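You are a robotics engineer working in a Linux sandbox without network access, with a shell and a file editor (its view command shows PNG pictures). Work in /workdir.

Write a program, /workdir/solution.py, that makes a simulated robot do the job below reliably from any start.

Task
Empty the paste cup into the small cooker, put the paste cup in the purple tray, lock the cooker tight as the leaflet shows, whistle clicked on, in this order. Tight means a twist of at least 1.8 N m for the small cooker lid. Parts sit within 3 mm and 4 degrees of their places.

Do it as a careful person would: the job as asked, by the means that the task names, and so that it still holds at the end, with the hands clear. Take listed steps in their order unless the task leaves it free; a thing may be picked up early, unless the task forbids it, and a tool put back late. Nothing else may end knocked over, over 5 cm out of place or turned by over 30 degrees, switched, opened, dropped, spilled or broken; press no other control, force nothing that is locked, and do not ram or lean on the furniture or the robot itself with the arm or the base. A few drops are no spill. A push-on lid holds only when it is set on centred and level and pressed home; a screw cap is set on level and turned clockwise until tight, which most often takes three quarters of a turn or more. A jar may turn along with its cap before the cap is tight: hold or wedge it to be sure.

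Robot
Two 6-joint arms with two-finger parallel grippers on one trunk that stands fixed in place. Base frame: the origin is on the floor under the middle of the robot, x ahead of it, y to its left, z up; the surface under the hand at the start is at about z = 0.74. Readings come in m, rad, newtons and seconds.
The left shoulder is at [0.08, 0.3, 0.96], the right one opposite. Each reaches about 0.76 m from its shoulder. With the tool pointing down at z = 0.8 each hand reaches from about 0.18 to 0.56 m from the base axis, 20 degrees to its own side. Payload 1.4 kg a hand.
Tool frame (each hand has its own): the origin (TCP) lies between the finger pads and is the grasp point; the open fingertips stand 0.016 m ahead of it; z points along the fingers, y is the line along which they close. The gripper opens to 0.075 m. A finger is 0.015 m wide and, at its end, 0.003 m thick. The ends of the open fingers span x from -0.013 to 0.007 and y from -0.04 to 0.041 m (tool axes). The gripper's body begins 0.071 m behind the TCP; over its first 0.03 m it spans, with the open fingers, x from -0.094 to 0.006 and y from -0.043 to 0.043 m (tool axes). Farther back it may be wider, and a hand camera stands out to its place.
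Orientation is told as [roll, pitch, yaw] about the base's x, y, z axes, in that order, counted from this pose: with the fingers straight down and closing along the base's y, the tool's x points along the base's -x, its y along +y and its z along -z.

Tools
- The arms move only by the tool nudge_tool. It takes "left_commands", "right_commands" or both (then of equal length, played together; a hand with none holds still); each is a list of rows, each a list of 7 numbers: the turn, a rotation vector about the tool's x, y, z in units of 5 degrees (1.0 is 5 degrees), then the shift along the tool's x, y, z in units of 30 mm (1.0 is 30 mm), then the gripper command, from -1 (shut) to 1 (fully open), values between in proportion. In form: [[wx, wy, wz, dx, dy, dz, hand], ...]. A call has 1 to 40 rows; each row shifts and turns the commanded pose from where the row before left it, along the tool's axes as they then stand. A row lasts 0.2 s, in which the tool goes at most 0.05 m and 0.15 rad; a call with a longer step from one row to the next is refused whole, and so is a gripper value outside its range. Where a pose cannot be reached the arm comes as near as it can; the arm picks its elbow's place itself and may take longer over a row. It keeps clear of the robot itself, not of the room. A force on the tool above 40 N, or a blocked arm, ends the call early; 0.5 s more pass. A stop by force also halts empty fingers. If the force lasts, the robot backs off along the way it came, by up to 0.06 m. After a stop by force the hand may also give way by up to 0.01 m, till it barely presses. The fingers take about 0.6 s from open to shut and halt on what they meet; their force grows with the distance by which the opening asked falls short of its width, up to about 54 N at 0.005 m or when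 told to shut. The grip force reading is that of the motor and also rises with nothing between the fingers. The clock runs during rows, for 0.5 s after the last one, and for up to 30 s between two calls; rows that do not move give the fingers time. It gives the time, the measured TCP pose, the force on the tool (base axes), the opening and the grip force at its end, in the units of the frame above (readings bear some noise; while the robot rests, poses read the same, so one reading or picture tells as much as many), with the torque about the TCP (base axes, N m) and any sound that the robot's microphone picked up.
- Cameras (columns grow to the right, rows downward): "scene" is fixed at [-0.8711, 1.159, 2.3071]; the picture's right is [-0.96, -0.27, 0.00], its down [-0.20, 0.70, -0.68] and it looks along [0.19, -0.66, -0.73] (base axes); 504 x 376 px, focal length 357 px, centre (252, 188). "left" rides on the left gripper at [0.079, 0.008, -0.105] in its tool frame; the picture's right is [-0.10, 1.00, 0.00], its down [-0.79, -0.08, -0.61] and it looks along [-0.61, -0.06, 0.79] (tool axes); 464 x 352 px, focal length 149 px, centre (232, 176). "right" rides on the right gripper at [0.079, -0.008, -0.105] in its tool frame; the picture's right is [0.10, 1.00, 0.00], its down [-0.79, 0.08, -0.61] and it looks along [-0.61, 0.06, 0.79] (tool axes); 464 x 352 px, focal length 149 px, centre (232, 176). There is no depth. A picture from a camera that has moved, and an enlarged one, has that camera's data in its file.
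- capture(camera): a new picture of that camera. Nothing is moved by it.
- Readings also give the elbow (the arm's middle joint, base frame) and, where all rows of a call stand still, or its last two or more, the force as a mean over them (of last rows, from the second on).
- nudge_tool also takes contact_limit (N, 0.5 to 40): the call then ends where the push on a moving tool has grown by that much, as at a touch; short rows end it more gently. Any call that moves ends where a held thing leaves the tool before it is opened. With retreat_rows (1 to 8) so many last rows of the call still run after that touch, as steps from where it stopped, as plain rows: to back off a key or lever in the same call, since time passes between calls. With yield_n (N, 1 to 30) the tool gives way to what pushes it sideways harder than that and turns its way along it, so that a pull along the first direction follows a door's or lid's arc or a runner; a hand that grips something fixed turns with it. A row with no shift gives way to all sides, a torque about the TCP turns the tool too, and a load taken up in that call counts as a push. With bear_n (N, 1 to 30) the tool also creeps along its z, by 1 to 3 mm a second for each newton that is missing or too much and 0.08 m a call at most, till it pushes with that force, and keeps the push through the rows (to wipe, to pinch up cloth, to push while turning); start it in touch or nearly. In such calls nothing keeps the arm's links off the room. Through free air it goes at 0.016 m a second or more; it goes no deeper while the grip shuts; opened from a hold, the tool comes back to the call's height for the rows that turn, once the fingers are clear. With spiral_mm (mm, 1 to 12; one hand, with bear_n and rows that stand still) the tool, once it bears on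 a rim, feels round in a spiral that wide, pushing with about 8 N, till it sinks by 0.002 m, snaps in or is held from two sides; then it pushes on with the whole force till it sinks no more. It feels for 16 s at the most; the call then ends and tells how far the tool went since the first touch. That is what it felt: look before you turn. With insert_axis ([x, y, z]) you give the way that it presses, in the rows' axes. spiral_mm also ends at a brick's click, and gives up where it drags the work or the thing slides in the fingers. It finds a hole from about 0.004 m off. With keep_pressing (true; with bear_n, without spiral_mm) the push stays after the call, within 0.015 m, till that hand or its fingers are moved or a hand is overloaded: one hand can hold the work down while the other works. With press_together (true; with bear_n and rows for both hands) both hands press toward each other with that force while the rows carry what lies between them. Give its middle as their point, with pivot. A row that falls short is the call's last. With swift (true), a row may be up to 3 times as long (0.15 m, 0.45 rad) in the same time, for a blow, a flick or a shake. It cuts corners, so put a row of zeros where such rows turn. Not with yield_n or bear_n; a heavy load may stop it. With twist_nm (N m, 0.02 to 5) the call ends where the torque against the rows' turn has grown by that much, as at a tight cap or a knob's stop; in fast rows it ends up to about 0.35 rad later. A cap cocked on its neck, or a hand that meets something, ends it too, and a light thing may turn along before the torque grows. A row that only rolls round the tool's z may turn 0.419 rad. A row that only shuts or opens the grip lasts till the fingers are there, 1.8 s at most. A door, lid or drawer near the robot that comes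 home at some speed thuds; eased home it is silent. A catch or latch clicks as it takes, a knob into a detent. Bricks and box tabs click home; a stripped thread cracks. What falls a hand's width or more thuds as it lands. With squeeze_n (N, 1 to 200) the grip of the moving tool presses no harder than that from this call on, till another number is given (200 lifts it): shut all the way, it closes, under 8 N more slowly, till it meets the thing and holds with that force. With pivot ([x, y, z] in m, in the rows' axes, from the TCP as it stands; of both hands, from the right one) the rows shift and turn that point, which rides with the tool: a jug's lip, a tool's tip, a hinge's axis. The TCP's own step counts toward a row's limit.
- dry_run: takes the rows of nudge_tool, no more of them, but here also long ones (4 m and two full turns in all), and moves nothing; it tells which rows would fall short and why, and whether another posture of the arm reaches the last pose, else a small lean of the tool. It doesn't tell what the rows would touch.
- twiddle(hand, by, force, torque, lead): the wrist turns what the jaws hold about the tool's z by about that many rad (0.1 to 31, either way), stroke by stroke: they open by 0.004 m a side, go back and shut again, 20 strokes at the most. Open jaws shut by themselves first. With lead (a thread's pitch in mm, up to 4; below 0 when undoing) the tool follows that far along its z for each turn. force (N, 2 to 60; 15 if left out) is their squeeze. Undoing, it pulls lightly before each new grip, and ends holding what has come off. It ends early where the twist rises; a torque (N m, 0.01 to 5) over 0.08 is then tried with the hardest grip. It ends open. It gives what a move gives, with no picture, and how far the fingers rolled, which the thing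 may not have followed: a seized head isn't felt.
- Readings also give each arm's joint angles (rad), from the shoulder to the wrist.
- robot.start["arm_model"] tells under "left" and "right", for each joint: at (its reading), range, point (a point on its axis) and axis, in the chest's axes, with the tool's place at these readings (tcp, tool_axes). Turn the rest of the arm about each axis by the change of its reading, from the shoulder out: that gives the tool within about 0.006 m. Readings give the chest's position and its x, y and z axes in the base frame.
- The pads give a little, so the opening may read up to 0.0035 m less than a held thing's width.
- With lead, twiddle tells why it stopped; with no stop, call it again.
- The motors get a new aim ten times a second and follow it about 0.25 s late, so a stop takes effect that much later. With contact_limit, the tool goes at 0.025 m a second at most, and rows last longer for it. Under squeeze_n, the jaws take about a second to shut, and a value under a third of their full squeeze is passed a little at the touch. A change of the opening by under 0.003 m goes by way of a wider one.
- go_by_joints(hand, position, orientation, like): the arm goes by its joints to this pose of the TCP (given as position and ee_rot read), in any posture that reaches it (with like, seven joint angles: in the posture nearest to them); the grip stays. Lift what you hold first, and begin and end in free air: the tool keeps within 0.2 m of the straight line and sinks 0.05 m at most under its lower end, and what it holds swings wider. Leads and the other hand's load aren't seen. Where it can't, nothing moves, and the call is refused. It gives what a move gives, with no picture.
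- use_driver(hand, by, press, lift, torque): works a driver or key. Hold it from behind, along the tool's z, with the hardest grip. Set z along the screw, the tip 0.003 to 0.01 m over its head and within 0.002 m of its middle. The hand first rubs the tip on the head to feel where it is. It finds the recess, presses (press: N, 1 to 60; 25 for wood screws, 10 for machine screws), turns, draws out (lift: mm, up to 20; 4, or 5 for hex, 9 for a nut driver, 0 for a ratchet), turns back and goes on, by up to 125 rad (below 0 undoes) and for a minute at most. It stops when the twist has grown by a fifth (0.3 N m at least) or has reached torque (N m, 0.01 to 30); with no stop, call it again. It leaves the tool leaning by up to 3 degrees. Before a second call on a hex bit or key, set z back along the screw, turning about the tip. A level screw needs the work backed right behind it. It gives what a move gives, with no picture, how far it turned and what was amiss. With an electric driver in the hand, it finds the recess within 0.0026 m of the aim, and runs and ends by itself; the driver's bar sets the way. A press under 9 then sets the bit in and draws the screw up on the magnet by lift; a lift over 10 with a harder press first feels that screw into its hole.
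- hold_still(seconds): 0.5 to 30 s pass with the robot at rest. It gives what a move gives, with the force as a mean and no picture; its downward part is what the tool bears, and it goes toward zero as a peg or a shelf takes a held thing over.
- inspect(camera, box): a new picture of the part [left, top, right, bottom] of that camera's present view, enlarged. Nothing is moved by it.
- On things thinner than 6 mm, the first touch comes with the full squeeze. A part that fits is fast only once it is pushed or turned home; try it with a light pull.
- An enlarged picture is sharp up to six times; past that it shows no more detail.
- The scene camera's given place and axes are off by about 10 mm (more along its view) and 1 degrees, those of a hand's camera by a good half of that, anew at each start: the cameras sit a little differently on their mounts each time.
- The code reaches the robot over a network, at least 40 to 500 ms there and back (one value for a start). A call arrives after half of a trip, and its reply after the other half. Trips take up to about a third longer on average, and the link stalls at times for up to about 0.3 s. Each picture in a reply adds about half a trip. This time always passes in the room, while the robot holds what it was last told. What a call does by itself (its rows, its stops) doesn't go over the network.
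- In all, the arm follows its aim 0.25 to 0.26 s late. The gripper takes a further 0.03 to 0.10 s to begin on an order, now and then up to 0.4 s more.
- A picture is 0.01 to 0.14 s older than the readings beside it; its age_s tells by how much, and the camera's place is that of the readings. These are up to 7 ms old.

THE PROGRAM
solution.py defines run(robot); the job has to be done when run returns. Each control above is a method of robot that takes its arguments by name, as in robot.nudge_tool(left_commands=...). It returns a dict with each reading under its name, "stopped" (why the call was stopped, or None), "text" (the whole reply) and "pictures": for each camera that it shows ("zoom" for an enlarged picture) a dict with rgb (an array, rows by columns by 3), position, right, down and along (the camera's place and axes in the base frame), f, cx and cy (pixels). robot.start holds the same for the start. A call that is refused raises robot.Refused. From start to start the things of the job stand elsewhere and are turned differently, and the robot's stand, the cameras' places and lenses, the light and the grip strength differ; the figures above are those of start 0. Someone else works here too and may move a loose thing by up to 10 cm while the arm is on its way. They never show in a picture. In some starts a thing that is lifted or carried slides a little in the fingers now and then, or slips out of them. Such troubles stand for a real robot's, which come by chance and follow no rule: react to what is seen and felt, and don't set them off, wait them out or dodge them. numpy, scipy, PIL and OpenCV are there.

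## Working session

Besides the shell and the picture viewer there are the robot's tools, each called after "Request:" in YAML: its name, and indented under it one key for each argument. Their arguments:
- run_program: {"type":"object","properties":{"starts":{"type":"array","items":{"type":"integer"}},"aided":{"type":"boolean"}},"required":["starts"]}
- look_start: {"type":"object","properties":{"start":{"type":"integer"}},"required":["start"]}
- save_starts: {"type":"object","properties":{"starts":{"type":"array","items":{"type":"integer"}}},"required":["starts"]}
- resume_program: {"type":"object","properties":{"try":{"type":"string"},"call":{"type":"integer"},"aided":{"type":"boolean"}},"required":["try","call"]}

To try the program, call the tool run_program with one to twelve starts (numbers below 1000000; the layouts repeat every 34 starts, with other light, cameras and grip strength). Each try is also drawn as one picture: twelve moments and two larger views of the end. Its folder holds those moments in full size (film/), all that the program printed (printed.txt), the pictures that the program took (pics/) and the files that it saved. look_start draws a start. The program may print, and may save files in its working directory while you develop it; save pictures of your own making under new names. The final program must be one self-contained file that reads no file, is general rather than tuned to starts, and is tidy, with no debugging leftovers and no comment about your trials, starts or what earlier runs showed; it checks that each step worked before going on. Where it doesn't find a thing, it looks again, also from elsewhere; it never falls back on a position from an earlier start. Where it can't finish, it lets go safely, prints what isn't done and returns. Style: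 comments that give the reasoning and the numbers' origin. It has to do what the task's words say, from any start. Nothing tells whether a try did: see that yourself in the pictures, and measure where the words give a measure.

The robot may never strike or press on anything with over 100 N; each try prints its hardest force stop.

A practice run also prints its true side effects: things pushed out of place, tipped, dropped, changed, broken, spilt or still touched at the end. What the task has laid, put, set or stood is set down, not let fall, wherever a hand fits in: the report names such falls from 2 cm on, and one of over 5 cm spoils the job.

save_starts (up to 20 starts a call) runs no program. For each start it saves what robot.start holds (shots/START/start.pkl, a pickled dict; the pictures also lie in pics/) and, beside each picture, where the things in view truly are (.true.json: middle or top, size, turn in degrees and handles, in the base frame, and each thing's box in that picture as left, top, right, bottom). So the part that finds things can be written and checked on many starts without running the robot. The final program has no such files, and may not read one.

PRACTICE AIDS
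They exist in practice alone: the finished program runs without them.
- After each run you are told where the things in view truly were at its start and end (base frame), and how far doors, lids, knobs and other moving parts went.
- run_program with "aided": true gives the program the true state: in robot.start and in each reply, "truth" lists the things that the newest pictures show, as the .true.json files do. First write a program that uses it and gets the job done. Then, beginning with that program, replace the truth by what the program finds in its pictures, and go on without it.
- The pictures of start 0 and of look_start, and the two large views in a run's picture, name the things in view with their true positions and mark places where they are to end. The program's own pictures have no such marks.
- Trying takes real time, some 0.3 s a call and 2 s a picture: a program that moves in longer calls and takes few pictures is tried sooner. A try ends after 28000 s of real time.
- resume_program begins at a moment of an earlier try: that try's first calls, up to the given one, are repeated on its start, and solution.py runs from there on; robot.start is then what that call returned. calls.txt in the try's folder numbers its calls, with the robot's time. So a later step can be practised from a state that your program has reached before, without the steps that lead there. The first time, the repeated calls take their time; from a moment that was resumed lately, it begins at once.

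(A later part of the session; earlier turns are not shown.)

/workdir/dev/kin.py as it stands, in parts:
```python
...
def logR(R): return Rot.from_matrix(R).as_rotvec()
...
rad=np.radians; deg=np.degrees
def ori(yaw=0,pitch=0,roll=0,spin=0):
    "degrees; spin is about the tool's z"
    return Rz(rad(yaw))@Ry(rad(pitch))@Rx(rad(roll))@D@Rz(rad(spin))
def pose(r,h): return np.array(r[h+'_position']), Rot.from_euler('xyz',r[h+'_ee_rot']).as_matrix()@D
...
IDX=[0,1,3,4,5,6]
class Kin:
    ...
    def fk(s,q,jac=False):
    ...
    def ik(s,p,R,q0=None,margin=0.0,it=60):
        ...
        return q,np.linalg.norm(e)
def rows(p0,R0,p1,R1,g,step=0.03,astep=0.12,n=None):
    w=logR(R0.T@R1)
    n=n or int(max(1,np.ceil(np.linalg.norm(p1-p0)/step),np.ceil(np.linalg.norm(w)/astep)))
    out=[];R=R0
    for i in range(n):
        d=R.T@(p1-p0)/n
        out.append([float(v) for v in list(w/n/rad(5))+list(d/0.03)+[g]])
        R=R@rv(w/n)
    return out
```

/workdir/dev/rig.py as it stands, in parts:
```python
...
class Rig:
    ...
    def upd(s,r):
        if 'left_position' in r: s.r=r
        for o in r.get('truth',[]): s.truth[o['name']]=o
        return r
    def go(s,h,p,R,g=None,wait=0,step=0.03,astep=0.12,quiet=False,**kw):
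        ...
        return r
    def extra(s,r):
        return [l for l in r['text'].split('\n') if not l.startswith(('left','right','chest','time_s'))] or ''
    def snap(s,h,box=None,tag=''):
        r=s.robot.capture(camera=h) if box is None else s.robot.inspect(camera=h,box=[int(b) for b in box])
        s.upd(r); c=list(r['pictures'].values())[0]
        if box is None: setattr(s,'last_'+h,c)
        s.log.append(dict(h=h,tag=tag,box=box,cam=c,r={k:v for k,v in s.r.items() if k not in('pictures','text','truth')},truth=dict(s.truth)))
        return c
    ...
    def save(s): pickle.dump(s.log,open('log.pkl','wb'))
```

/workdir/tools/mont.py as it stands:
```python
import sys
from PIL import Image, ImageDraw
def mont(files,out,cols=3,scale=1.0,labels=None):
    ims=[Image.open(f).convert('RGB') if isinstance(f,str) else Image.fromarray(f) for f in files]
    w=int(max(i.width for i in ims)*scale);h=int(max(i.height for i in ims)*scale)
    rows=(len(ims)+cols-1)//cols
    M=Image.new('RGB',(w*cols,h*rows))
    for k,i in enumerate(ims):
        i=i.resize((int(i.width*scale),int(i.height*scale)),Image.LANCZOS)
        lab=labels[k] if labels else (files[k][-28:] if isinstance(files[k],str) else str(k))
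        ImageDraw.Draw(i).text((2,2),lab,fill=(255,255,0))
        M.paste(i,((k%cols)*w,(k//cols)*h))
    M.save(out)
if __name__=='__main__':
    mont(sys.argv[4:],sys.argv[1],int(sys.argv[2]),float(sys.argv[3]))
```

View /workdir/tmp/m.png

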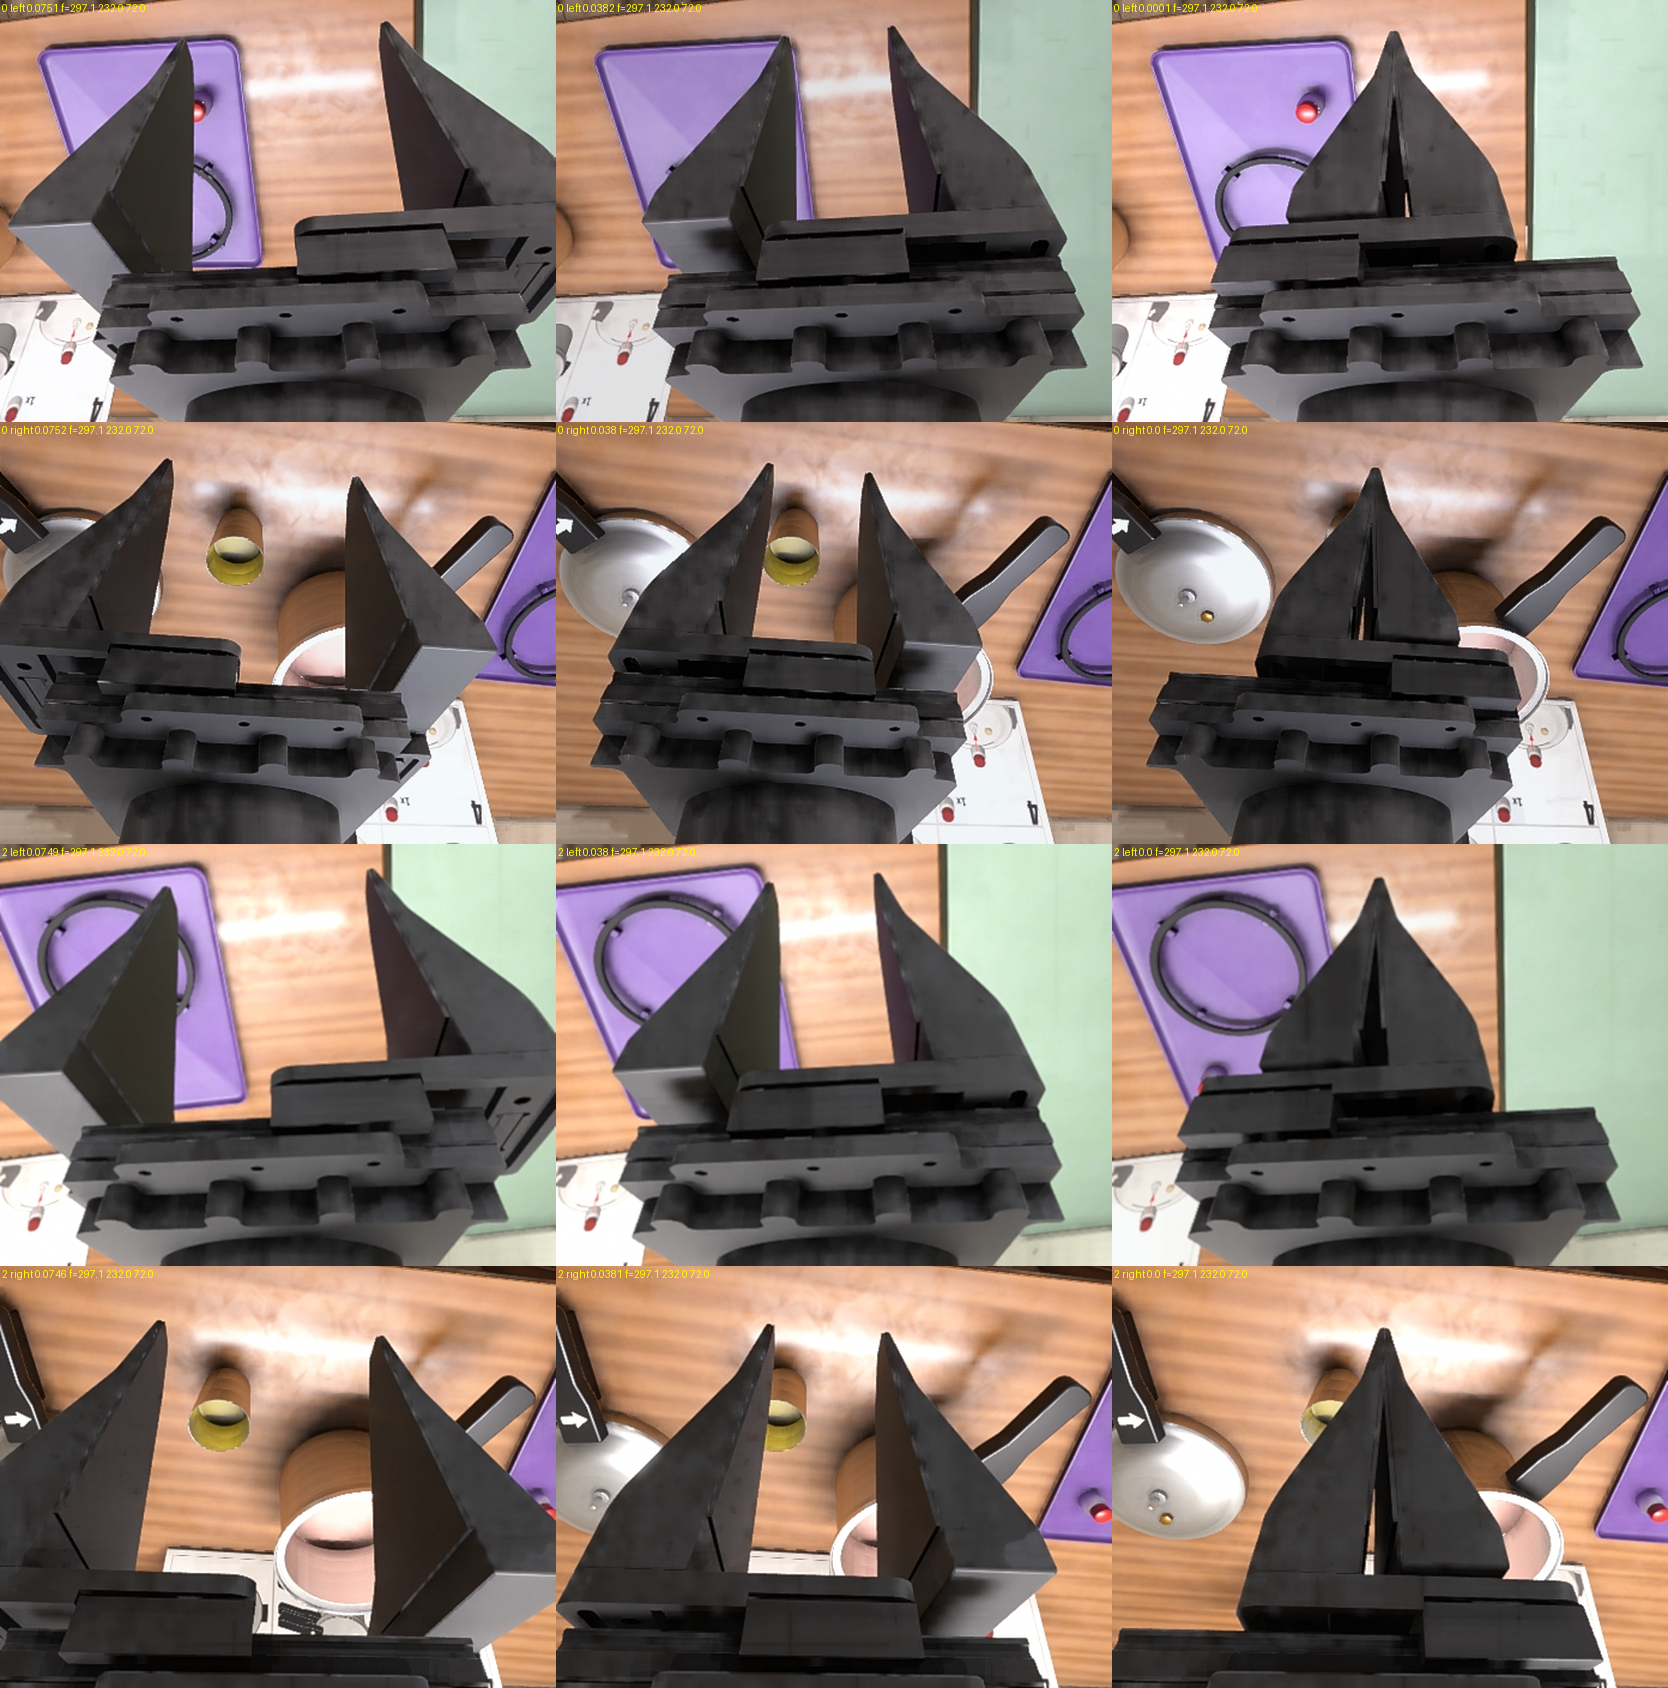

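```bash
cd /workdir; cat > dev/vis.py <<'E'
import numpy as np, cv2
from kin import *
def camR(c):
    M=np.array([c['right'],c['down'],c['along']]).T
    U,_,V=np.linalg.svd(M); return U@V
def proj(c,X,P=None,R=None):
    P=c['position'] if P is None else P; R=camR(c) if R is None else R
    d=(np.asarray(X)-P)@R
    return np.stack([c['cx']+c['f']*d[...,0]/d[...,2],c['cy']+c['f']*d[...,1]/d[...,2]],-1),d[...,2]
def circle(c,r,n=90):
    a=np.linspace(0,2*np.pi,n,endpoint=False); return np.array(c)+r*np.c_[np.cos(a),np.sin(a),0*a]
def draw(img,uv,z=None,col=(0,255,0),s=1,r=1):
    for i,(u,v) in enumerate(uv):
        if (z is None or z[i]>0.01) and abs(u)<5000 and abs(v)<5000: cv2.circle(img,(int(round((u*s-0.5)*16)),int(round((v*s-0.5)*16))),int(r*16),col,-1,cv2.LINE_AA,4)
def up(img,s): return cv2.resize(img,None,fx=s,fy=s,interpolation=cv2.INTER_CUBIC)
E
cat > tmp/ov.py <<'E'
import sys,pickle; sys.path[:0]=['dev','tools']
from vis import *; from mont import mont
L=[e for e in pickle.load(open('runs/006_start0/log.pkl','rb')) if e['tag']=='cal']
ims=[]
for e in L[::4]:
    c=e['cam'];T=e['truth'];im=c['rgb'].copy()
    def ctr(n,off): o=T[n];a=rad(o['yaw']);return np.array([o['centre'][0]-off*np.cos(a),o['centre'][1]-off*np.sin(a),0])
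    for X in (circle(ctr('small cooker',0.06)+[0,0,0.848],0.0845),circle(ctr('gasket',0)+[0,0,0.76],0.0805),circle(ctr('paste cup',0)+[0,0,0.812],0.028,30),circle(ctr('small cooker lid',0.0625)+[0,0,0.757],0.0895),circle(ctr('red-topped whistle',0)+[0,0,0.775],0.011,12)):
        draw(im,*proj(c,X),r=0.6)
    ims.append(im)
mont(ims,'tmp/m.png',4,1)
E
python3 tmp/ov.py
```

```text
(no output)
```

View /workdir/tmp/m.png

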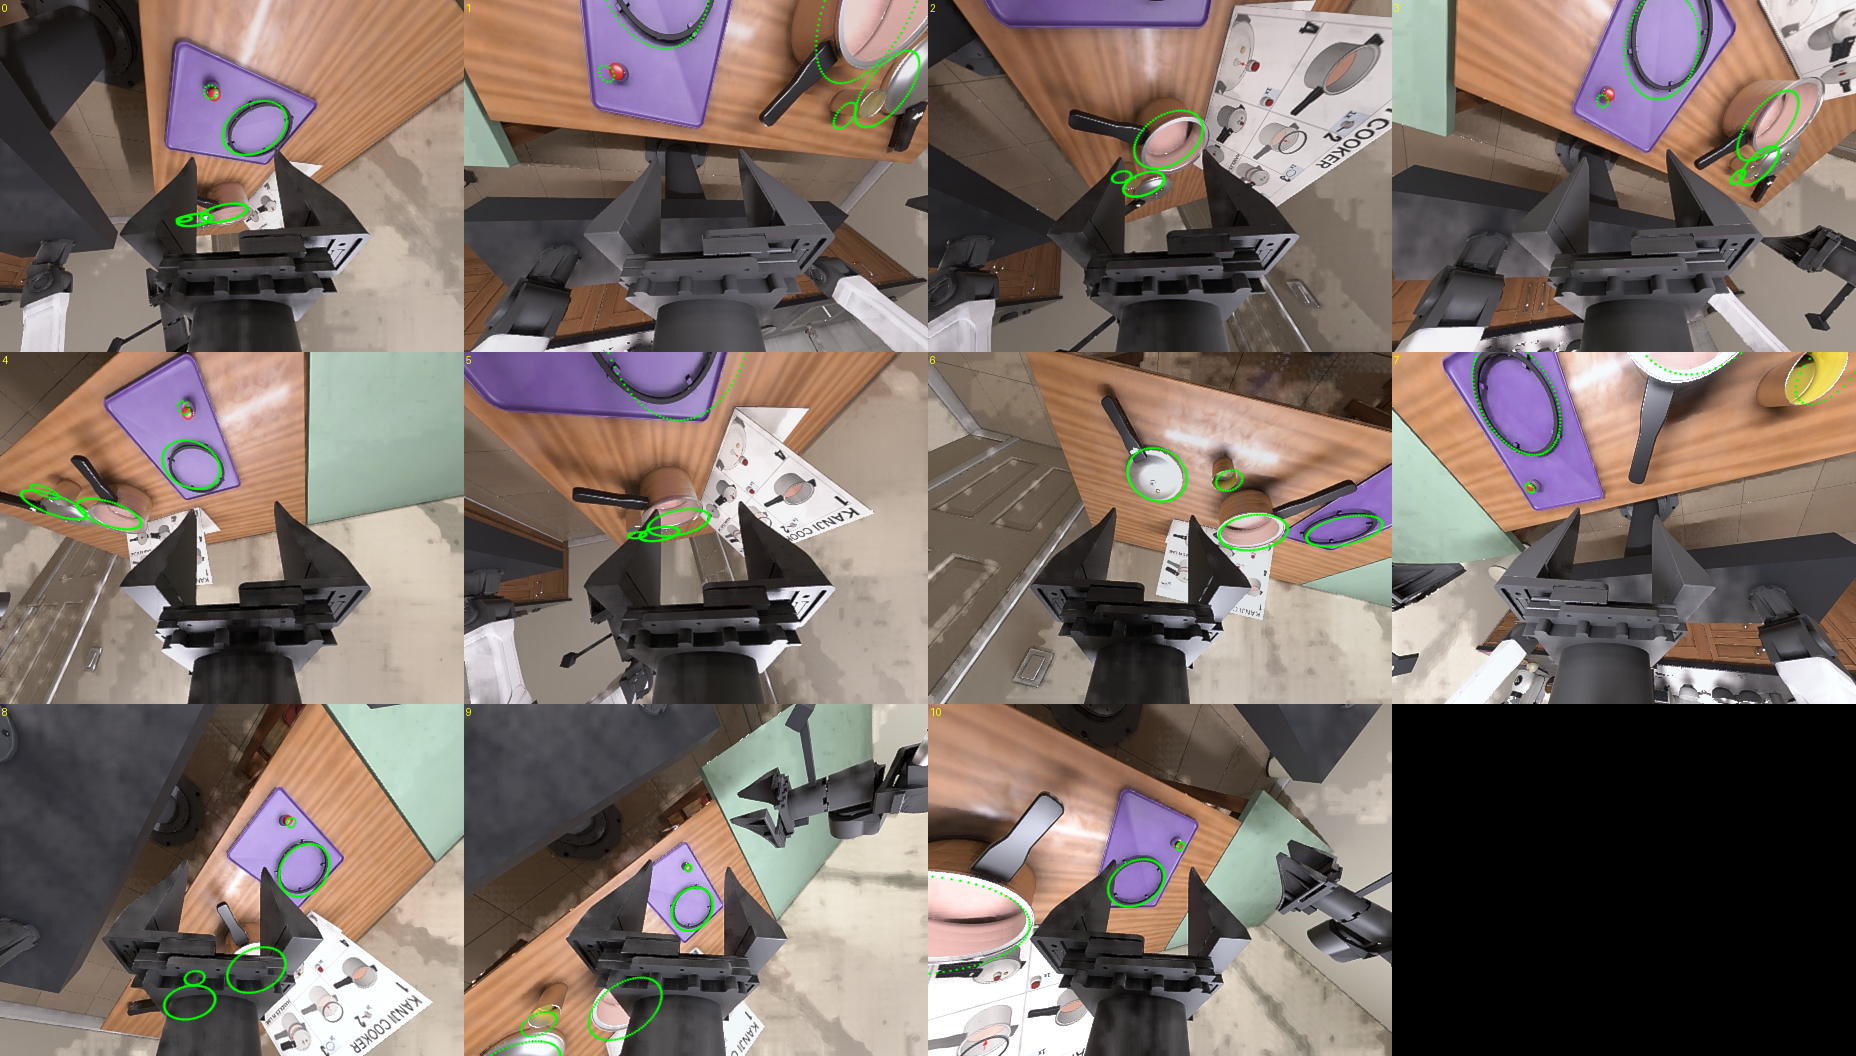

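```bash
cd /workdir; python3 - <<'E'
s=open('dev/rig.py').read()
s=s.replace("    def extra(s,r):","""    def q(s,h): return np.array(s.r[h+'_joint angles'])[IDX]
    def jgo(s,h,p,R,g=None,wait=0,q1=None,quiet=False):
        K=s.K[h]; q0,_=K.ik(*s.cmd[h],s.q(h))
        if q1 is None:
            q1,e=K.best(np.array(p,float),R,q0)
            if e>2e-3: print('UNREACHABLE',p,e)
        if g is not None: s.g[h]=g
        n=1
        while True:
            P=[K.fk(q0+(q1-q0)*i/n) for i in range(n+1)]; P[0]=s.cmd[h]
            if all(np.linalg.norm(a[0]-b[0])<0.04 and np.linalg.norm(logR(a[1].T@b[1]))<0.14 for a,b in zip(P,P[1:])): break
            n+=1
        rr=[rows(*a,*b,s.g[h],n=1)[0] for a,b in zip(P,P[1:])]+[[0,0,0,0,0,0,s.g[h]]]*wait
        while rr:
            r=s.upd(s.robot.nudge_tool(**{h+'_commands':rr[:40]})); rr=rr[40:]
            if r['stopped']: break
        s.cmd[h]=P[-1]; p,R=P[-1]; pm,Rm=pose(r,h)
        if not quiet: print(h,'t',r['time_s'],'p',pm,'dp',((pm-p)*1e3).round(1),'dR',deg(logR(Rm@R.T)).round(1),'F',r[h+'_contact_force'],'T',r[h+'_wrist_torque'],'w',r[h+'_width'],r[h+'_grip_force'],r['stopped'] or '',s.extra(r))
        return r
    def extra(s,r):""")
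open('dev/rig.py','w').write(s)
s=open('dev/kin.py').read()
s=s.replace("def rows(","""    def best(s,p,R,q0=None,margin=0.03):
        out=[]
        for k,seed in enumerate([q0 if q0 is not None else s.at]+[np.r_[s.at[:5],a] for a in(0,-1.6,1.6)]):
            q,e=s.ik(p,R,seed,margin)
            if e<1e-3: return q,e
            out.append((e,k,q))
        e,_,q=min(out); return q,e
def rows(""")
open('dev/kin.py','w').write(s)
E
cat > solution.py <<'E'
import sys; sys.path.insert(0,'/workdir/dev')
from rig import *
def run(robot):
    G=Rig(robot); rng=np.random.default_rng(1)
    for h,sg in(('left',1),('right',-1)):
        G.go(h,[0.40,0.3*sg,1.0],ori(),wait=0)
        G.go(h,[0.30,0.3*sg,0.98],ori(0,15),wait=3)
        for g in(-1,0,1):
            G.go(h,*G.cmd[h],g=g,wait=3); G.snap(h,[116,140,348,316],'fingerzoom')
        G.jgo(h,[0.25,0.45*sg,1.0],ori(30*sg))
    for h,sg in(('left',1),('right',-1)):
        n=0
        while n<24:
            p=np.array([rng.uniform(0.3,0.62),sg*rng.uniform(-0.1,0.5),rng.uniform(0.95,1.08)])
            az=deg(np.arctan2(p[1]-0.3*sg,p[0]-0.06))
            R=ori(az+rng.uniform(-10,10),rng.uniform(-35,10),rng.uniform(-25,25),rng.uniform(-110,110))
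            q,e=G.K[h].best(p,R,margin=0.1)
            if e>1e-3: continue
            cp=p+R@[0.079,0,-0.105]; d=R@[-0.1,0,1]; hit=cp+d*(0.76-cp[2])/d[2]
            if not(0.4<hit[0]<0.62 and -0.4<hit[1]<0.15): continue
            n+=1
            G.jgo(h,p,R,wait=5,q1=q); G.snap(h,tag='cal')
        G.jgo(h,[0.25,0.45*sg,1.0],ori(30*sg))
    G.save()
E
```

```text
(no output)
```

Request:
run_program:
  starts: [0,2,4]
  aided: true

```text
start 0: the program ran to its end; ended at 297 s after 116 calls; force stops 0; side effects: none; picture: runs/007_start0/film.png
truly, at the start (base frame, m): paste cup middle [0.437, -0.315, 0.776], turned -90.0 degrees; small cooker middle [0.509, -0.157, 0.794], turned 150.0 degrees; kanji tray top [0.491, 0.119, 0.744], turned -93.0 degrees; gasket middle [0.546, 0.115, 0.757], turned -93.0 degrees; small cooker lid middle [0.468, -0.527, 0.765], turned -145.0 degrees; red-topped whistle middle [0.41, 0.184, 0.759], turned 87.0 degrees; purple tray middle [0.491, 0.119, 0.747], turned -93.0 degrees; leaflet middle [0.787, -0.185, 0.873], turned -90.0 degrees
truly, at the end (base frame, m): paste cup middle [0.437, -0.315, 0.776], turned -90.0 degrees; small cooker middle [0.509, -0.157, 0.794], turned 150.0 degrees; kanji tray top [0.491, 0.119, 0.744], turned -93.0 degrees; gasket middle [0.546, 0.115, 0.757], turned -93.0 degrees; small cooker lid middle [0.468, -0.527, 0.765], turned -145.0 degrees; red-topped whistle middle [0.41, 0.184, 0.759], turned 87.0 degrees
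0.01, -0.02] w 0.0751 0.2  
right t 216.3 p [ 0.3827 -0.0942  1.0159] dp [-0.9  0.2 -5.3] dR [-1.1  0.9  0.9] F [1.8, 1.2, 1.0] T [-0.03, -0.06, 0.01] w 0.0751 0.1  
right t 220.3 p [ 0.4796 -0.3631  1.0004] dp [-6.1  4.1  0.3] dR [ 0.7  0.6 -0.3] F [-3.2, 0.8, -1.8] T [0.01, -0.02, -0.02] w 0.0751 0.0  
right t 223.9 p [ 0.4163 -0.0766  1.0635] dp [ 0.8 -3.2  3.1] dR [-0.2 -1.2  0.4] F [-2.3, -1.0, -2.2] T [-0.01, 0.01, 0.0] w 0.0751 0.0  
right t 228.3 p [0.3166 0.0265 1.0434] dp [ 1.2 -0.5 -4.6] dR [-0.7  1.2  0.5] F [2.0, 1.8, 0.5] T [-0.01, 0.0, 0.03] w 0.0751 0.1  
right t 234.2 p [ 0.5304 -0.2748  0.9837] dp [-1. -2.  2.] dR [-0.4 -0.6 -0.6] F [-0.6, 0.3, 0.3] T [-0.01, 0.01, 0.01] w 0.0751 0.2  
right t 238.8 p [ 0.4834 -0.3637  1.0554] dp [ 2.   2.8 -6.9] dR [0.7 1.1 1.1] F [3.0, -0.9, 0.9] T [0.02, 0.06, 0.04] w 0.0751 0.0  
right t 242.6 p [ 0.4247 -0.1672  0.998 ] dp [ 2.7 -2.5  6.1] dR [-0.3 -1.2 -0.7] F [1.1, 0.2, 0.4] T [0.0, 0.04, -0.02] w 0.0751 0.0  
right t 248.2 p [0.4246 0.0395 1.0534] dp [-4.2 -7.3 -7.9] dR [-0.8  1.8 -0.7] F [-1.6, -1.2, -1.9] T [-0.04, 0.05, 0.0] w 0.0751 0.0  
right t 254.4 p [ 0.3615 -0.3632  1.0703] dp [ 6.8 -2.7  0.7] dR [-0.9 -0.5  0.5] F [1.3, 0.3, 1.3] T [-0.01, -0.03, 0.02] w 0.0751 0.1  
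right t 259.9 p [ 0.4079 -0.299   1.0712] dp [-1.7 -4.4 -0.6] dR [-0.4 -0.5 -1.1] F [-1.8, 0.7, -2.4] T [-0.03, -0.03, -0.02] w 0.0751 0.1  
right t 265.7 p [ 0.4094 -0.0704  1.0467] dp [-7.2 -4.7  0.1] dR [0.2 0.8 0.4] F [-3.1, -1.5, -1.5] T [0.01, 0.01, 0.01] w 0.0751 0.0  
right t 268.7 p [ 0.3411 -0.1007  1.0457] dp [-1.3  0.  -4.1] dR [-1.   0.5  0.5] F [1.0, 0.8, 0.2] T [-0.06, 0.03, -0.01] w 0.0751 0.2  
right t 274.4 p [ 0.4747 -0.2363  1.0468] dp [-2.   4.7  0.4] dR [ 1.2 -0.6  0.1] F [-2.4, -1.0, -2.2] T [0.05, -0.01, 0.02] w 0.0751 0.1  
right t 280.0 p [ 0.4589 -0.2111  1.0387] dp [-0.5 -0.3 -7.3] dR [-0.8  1.2  0.8] F [2.8, 0.3, 1.2] T [0.0, 0.03, 0.01] w 0.0751 0.1  
right t 284.0 p [ 0.4615 -0.1816  1.0226] dp [ 1.2 -2.  -6. ] dR [ 0.3  1.3 -0.7] F [2.5, -0.2, 0.7] T [0.02, 0.07, -0.02] w 0.0751 0.1  
right t 288.6 p [ 0.5372 -0.3245  0.9586] dp [-1.8 -2.5  4.2] dR [-0.5 -0.5 -1. ] F [-4.1, 1.1, -0.8] T [-0.02, -0.04, -0.01] w 0.0751 0.0  
right t 292.6 p [ 0.401  -0.005   0.9434] dp [-3.2 -0.1 -8.1] dR [-0.8  1.6  0.9] F [1.2, 2.5, 0.1] T [0.01, 0.04, 0.03] w 0.0751 0.0  
right t 297.0 p [ 0.2575 -0.4573  0.9971] dp [ 7.5 -7.3 -2.9] dR [-1.4 -0.1 -1.2] F [0.1, -1.0, 0.7] T [0.0, -0.03, -0.03] w 0.0751 0.0

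start 2: the program ran to its end; ended at 332 s after 116 calls; force stops 0; side effects: none; picture: runs/007_start2/film.png
truly, at the start (base frame, m): paste cup middle [0.444, -0.33, 0.776], turned -97.0 degrees; small cooker middle [0.509, -0.157, 0.794], turned 150.0 degrees; kanji tray top [0.479, 0.125, 0.744], turned 89.0 degrees; gasket middle [0.424, 0.126, 0.757], turned 89.0 degrees; small cooker lid middle [0.52, -0.529, 0.765], turned -172.0 degrees; red-topped whistle middle [0.563, 0.064, 0.759], turned -91.0 degrees; purple tray middle [0.479, 0.125, 0.747], turned 89.0 degrees; leaflet middle [0.787, -0.185, 0.873], turned -90.0 degrees
truly, at the end (base frame, m): paste cup middle [0.444, -0.33, 0.776], turned -97.0 degrees; small cooker middle [0.509, -0.157, 0.794], turned 150.0 degrees; kanji tray top [0.479, 0.125, 0.744], turned 89.0 degrees; gasket middle [0.424, 0.126, 0.757], turned 89.0 degrees; small cooker lid middle [0.52, -0.529, 0.765], turned -172.0 degrees; red-topped whistle middle [0.563, 0.064, 0.759], turned -91.0 degrees
0.05, -0.02] w 0.0751 0.2  
right t 240.1 p [ 0.3839 -0.094   1.0164] dp [ 0.3  0.4 -4.8] dR [-1.2  0.4  0.8] F [1.9, 0.3, 1.6] T [-0.06, 0.05, 0.01] w 0.0751 0.0  
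right t 244.8 p [ 0.4796 -0.3642  1.0021] dp [-6.1  3.   2. ] dR [ 0.3  0.6 -0.1] F [-2.3, 0.7, -2.0] T [0.05, 0.04, -0.03] w 0.0751 0.0  
right t 249.0 p [ 0.4161 -0.076   1.0628] dp [ 0.6 -2.6  2.4] dR [-0.3 -1.3  0.1] F [-2.6, -0.5, -1.8] T [-0.01, -0.05, 0.0] w 0.0751 0.1  
right t 254.0 p [0.3167 0.0276 1.0434] dp [ 1.3  0.6 -4.6] dR [-0.6  1.2  0.5] F [1.6, 0.2, 1.9] T [0.0, 0.03, 0.03] w 0.0751 0.0  
right t 260.6 p [ 0.5295 -0.2738  0.9859] dp [-1.9 -1.   4.2] dR [-0.6 -0.5 -0.5] F [-3.7, 0.5, -1.3] T [-0.05, 0.02, -0.01] w 0.0751 0.0  
right t 265.8 p [ 0.483  -0.3633  1.0554] dp [ 1.6  3.2 -6.9] dR [0.7 1.3 1. ] F [2.2, -1.6, 1.9] T [0.0, -0.01, 0.02] w 0.0751 0.1  
right t 270.3 p [ 0.4263 -0.1662  1.0007] dp [ 4.3 -1.5  8.8] dR [-0.1 -1.8 -0.7] F [0.9, 0.1, 1.1] T [-0.02, -0.02, -0.04] w 0.0751 0.2  
right t 276.6 p [0.4259 0.0416 1.0579] dp [-2.9 -5.2 -3.4] dR [-0.1  1.3 -0.4] F [-1.0, -2.0, -1.1] T [0.0, 0.02, 0.0] w 0.0751 0.0  
right t 283.5 p [ 0.3598 -0.3638  1.0689] dp [ 5.1 -3.3 -0.7] dR [-1.  -0.2  0.3] F [1.1, -0.6, 1.4] T [-0.02, -0.04, 0.0] w 0.0751 0.1  
right t 289.6 p [ 0.4074 -0.2994  1.07  ] dp [-2.2 -4.8 -1.8] dR [-0.3 -0.3 -1.3] F [-1.7, 0.4, -2.5] T [-0.03, 0.0, -0.05] w 0.0751 0.0  
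right t 296.1 p [ 0.4108 -0.0704  1.047 ] dp [-5.8 -4.7  0.4] dR [0.4 0.9 0.3] F [-2.8, -1.6, 0.0] T [0.03, 0.01, 0.04] w 0.0751 0.1  
right t 299.7 p [ 0.3431 -0.1001  1.0473] dp [ 0.7  0.6 -2.5] dR [-0.8  0.1  0.6] F [0.7, -0.3, 1.4] T [-0.02, 0.0, 0.0] w 0.0751 0.1  
right t 306.0 p [ 0.4751 -0.2367  1.0475] dp [-1.6  4.3  1.1] dR [ 1.2 -0.8  0.3] F [-1.4, -0.3, -0.6] T [0.07, -0.01, -0.02] w 0.0751 0.0  
right t 312.2 p [ 0.4604 -0.2114  1.0391] dp [ 1.  -0.6 -6.9] dR [-0.8  1.1  0.3] F [2.9, -0.4, 2.3] T [-0.05, -0.02, -0.02] w 0.0751 0.0  
right t 316.8 p [ 0.4616 -0.1803  1.0238] dp [ 1.3 -0.7 -4.8] dR [ 0.7  1.3 -0.7] F [2.2, 0.9, 1.5] T [0.02, 0.03, 0.02] w 0.0751 0.0  
right t 322.0 p [ 0.5375 -0.3252  0.9563] dp [-1.5 -3.2  1.9] dR [-0.6 -0.5 -0.9] F [-3.2, 0.5, -1.0] T [-0.02, 0.0, 0.01] w 0.0751 0.1  
right t 326.6 p [ 0.4023 -0.004   0.9441] dp [-1.9  0.9 -7.4] dR [-0.8  1.5  0.7] F [1.3, 1.8, 1.5] T [-0.01, 0.0, 0.03] w 0.0751 0.1  
right t 331.8 p [ 0.2556 -0.4547  0.9973] dp [ 5.6 -4.7 -2.7] dR [-1.4  0.  -1.1] F [0.5, -0.5, 0.9] T [-0.01, 0.0, -0.04] w 0.0751 0.1

start 4: the program ran to its end; ended at 284 s after 116 calls; force stops 0; side effects: none; picture: runs/007_start4/film.png
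truly, at the start (base frame, m): paste cup middle [0.378, -0.295, 0.776], turned -91.0 degrees; small cooker middle [0.459, -0.107, 0.794], turned 150.0 degrees; kanji tray top [0.444, 0.246, 0.744], turned -171.0 degrees; gasket middle [0.453, 0.192, 0.757], turned -171.0 degrees; small cooker lid middle [0.454, -0.471, 0.765], turned 176.0 degrees; red-topped whistle middle [0.49, 0.34, 0.759], turned 9.0 degrees; purple tray middle [0.444, 0.246, 0.747], turned -171.0 degrees; leaflet middle [0.737, -0.135, 0.873], turned -90.0 degrees
truly, at the end (base frame, m): paste cup middle [0.378, -0.295, 0.776], turned -91.0 degrees; small cooker middle [0.459, -0.107, 0.794], turned 150.0 degrees; kanji tray top [0.444, 0.246, 0.744], turned -171.0 degrees; gasket middle [0.453, 0.192, 0.757], turned -171.0 degrees; small cooker lid middle [0.454, -0.471, 0.765], turned 176.0 degrees; red-topped whistle middle [0.49, 0.34, 0.759], turned 9.0 degrees; purple tray middle [0.444, 0.246, 0.747], turned -171.0 degrees
6] T [0.02, -0.05, -0.05] w 0.075 0.0  
right t 206.6 p [ 0.5105 -0.1369  0.9676] dp [-1.5  1.1  5.8] dR [-0.2 -0.9 -0.3] F [-2.2, -0.7, 0.2] T [-0.01, -0.03, -0.02] w 0.075 0.0  
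right t 211.6 p [ 0.3835 -0.0942  1.0161] dp [-0.1  0.2 -5.1] dR [-1.   0.6  0.9] F [1.9, 0.5, 0.1] T [-0.06, 0.01, 0.03] w 0.075 0.1  
right t 215.4 p [ 0.4772 -0.362   1.    ] dp [-8.5  5.2 -0.1] dR [ 0.7  0.6 -0.5] F [-2.4, 0.6, -1.8] T [0.02, 0.03, -0.02] w 0.075 0.0  
right t 218.7 p [ 0.4161 -0.0756  1.0628] dp [ 0.6 -2.2  2.4] dR [-0.4 -1.1  0.2] F [-1.1, -1.0, -2.0] T [-0.04, -0.04, 0.01] w 0.075 0.1  
right t 222.9 p [0.3169 0.0275 1.0428] dp [ 1.5  0.5 -5.2] dR [-0.6  1.1  0.4] F [1.8, 1.1, 1.0] T [-0.01, 0.06, 0.04] w 0.075 0.0  
right t 228.7 p [ 0.5312 -0.275   0.9861] dp [-0.2 -2.2  4.4] dR [-0.3 -0.4 -0.5] F [-3.8, 0.6, -1.5] T [0.01, 0.0, -0.03] w 0.075 0.1  
right t 233.1 p [ 0.483  -0.3643  1.0557] dp [ 1.6  2.2 -6.6] dR [0.6 1.2 1.3] F [1.8, -1.1, 0.5] T [0.02, 0.03, 0.02] w 0.075 0.1  
right t 236.7 p [ 0.4257 -0.1662  0.9988] dp [ 3.7 -1.5  6.9] dR [-0.1 -1.3 -0.7] F [0.9, 0.4, 0.5] T [0.0, 0.0, -0.02] w 0.075 0.0  
right t 242.1 p [0.4265 0.0412 1.0529] dp [-2.3 -5.6 -8.4] dR [-0.8  1.6 -0.6] F [-1.2, -1.4, -1.8] T [-0.02, 0.08, -0.03] w 0.075 0.0  
right t 248.1 p [ 0.36   -0.3623  1.0691] dp [ 5.3 -1.8 -0.5] dR [-1.1 -0.4  0.4] F [2.3, 0.1, 1.5] T [-0.07, 0.02, 0.0] w 0.075 0.1  
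right t 253.4 p [ 0.4076 -0.2993  1.0709] dp [-2.  -4.7 -0.9] dR [-0.3 -0.1 -1.1] F [-2.7, -0.8, -1.2] T [-0.02, 0.02, -0.05] w 0.075 0.2  
right t 259.0 p [ 0.4124 -0.0711  1.0485] dp [-4.2 -5.4  1.9] dR [0.1 0.4 0.2] F [-1.3, -0.7, -0.7] T [0.02, -0.01, 0.02] w 0.075 0.1  
right t 261.8 p [ 0.3426 -0.0999  1.0478] dp [ 0.2  0.8 -2. ] dR [-1.1  0.3  0.6] F [1.7, 0.7, 1.1] T [-0.04, 0.06, -0.04] w 0.075 0.1  
right t 267.2 p [ 0.4749 -0.2383  1.0486] dp [-1.8  2.7  2.2] dR [ 1.1 -0.5  0. ] F [-1.1, 0.6, -1.7] T [0.03, 0.0, 0.01] w 0.075 0.1  
right t 272.6 p [ 0.461  -0.2115  1.0406] dp [ 1.6 -0.7 -5.4] dR [-0.7  0.9  0.4] F [2.6, -0.5, 1.6] T [-0.04, 0.01, 0.01] w 0.075 0.1  
right t 276.5 p [ 0.4623 -0.1802  1.0228] dp [ 2.  -0.6 -5.8] dR [ 0.6  1.3 -0.3] F [1.9, 0.5, 0.6] T [0.03, 0.01, -0.04] w 0.075 0.1  
right t 280.9 p [ 0.5374 -0.3242  0.9585] dp [-1.6 -2.2  4.1] dR [-0.5 -0.2 -0.8] F [-3.3, 0.9, -0.3] T [-0.02, 0.0, -0.02] w 0.075 0.1  
right t 283.5 p [ 0.2613 -0.451   0.9982] dp [11.3 -1.1 -1.8] dR [ 0.7 -1.4  1.4] F [1.1, -0.9, 0.9] T [0.02, -0.09, 0.01] w 0.075 0.1
```

```bash
cd /workdir; python3 - <<'E'
import sys; sys.path.insert(0,'tools')
from mont import mont
mont(['runs/005_start0/pics/034_zoom.png','runs/005_start0/pics/064_zoom.png','runs/004_start0/pics/006_zoom.png','runs/005_start0/pics/046_zoom.png'],'tmp/m.png',2,2)
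E
```

```text
(no output)
```

View /workdir/tmp/m.png

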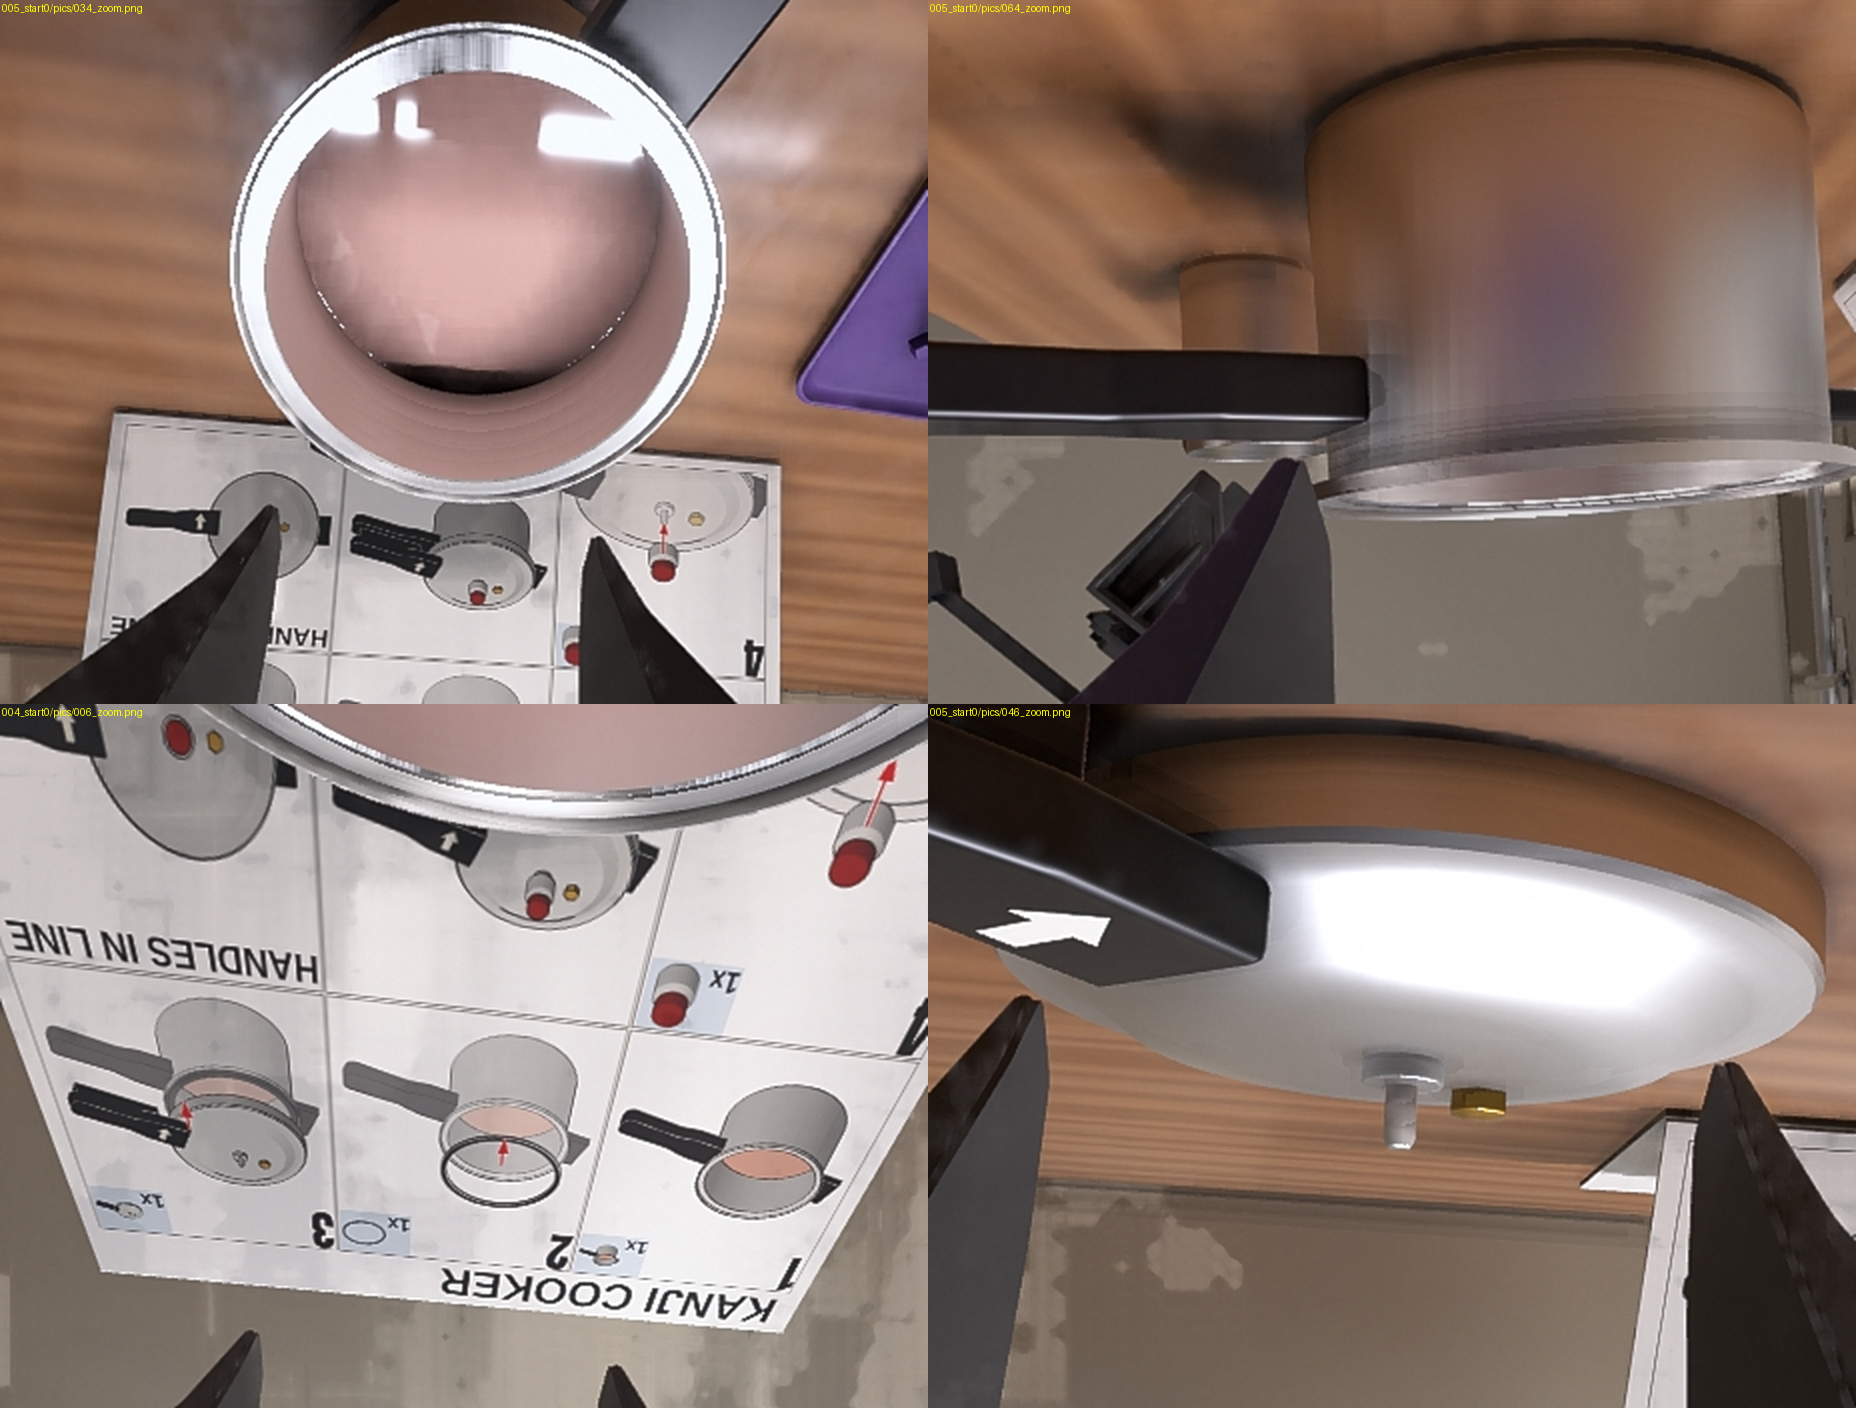

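```bash
cd /workdir; python3 tools/mont.py tmp/m.png 6 0.68 $(for s in $(seq 5 34); do echo shots/$s/pics/000_right.png; done); python3 tools/mont.py tmp/m2.png 6 0.62 $(for s in $(seq 5 34); do echo shots/$s/pics/000_scene.png; done)
```

```text
(no output)
```

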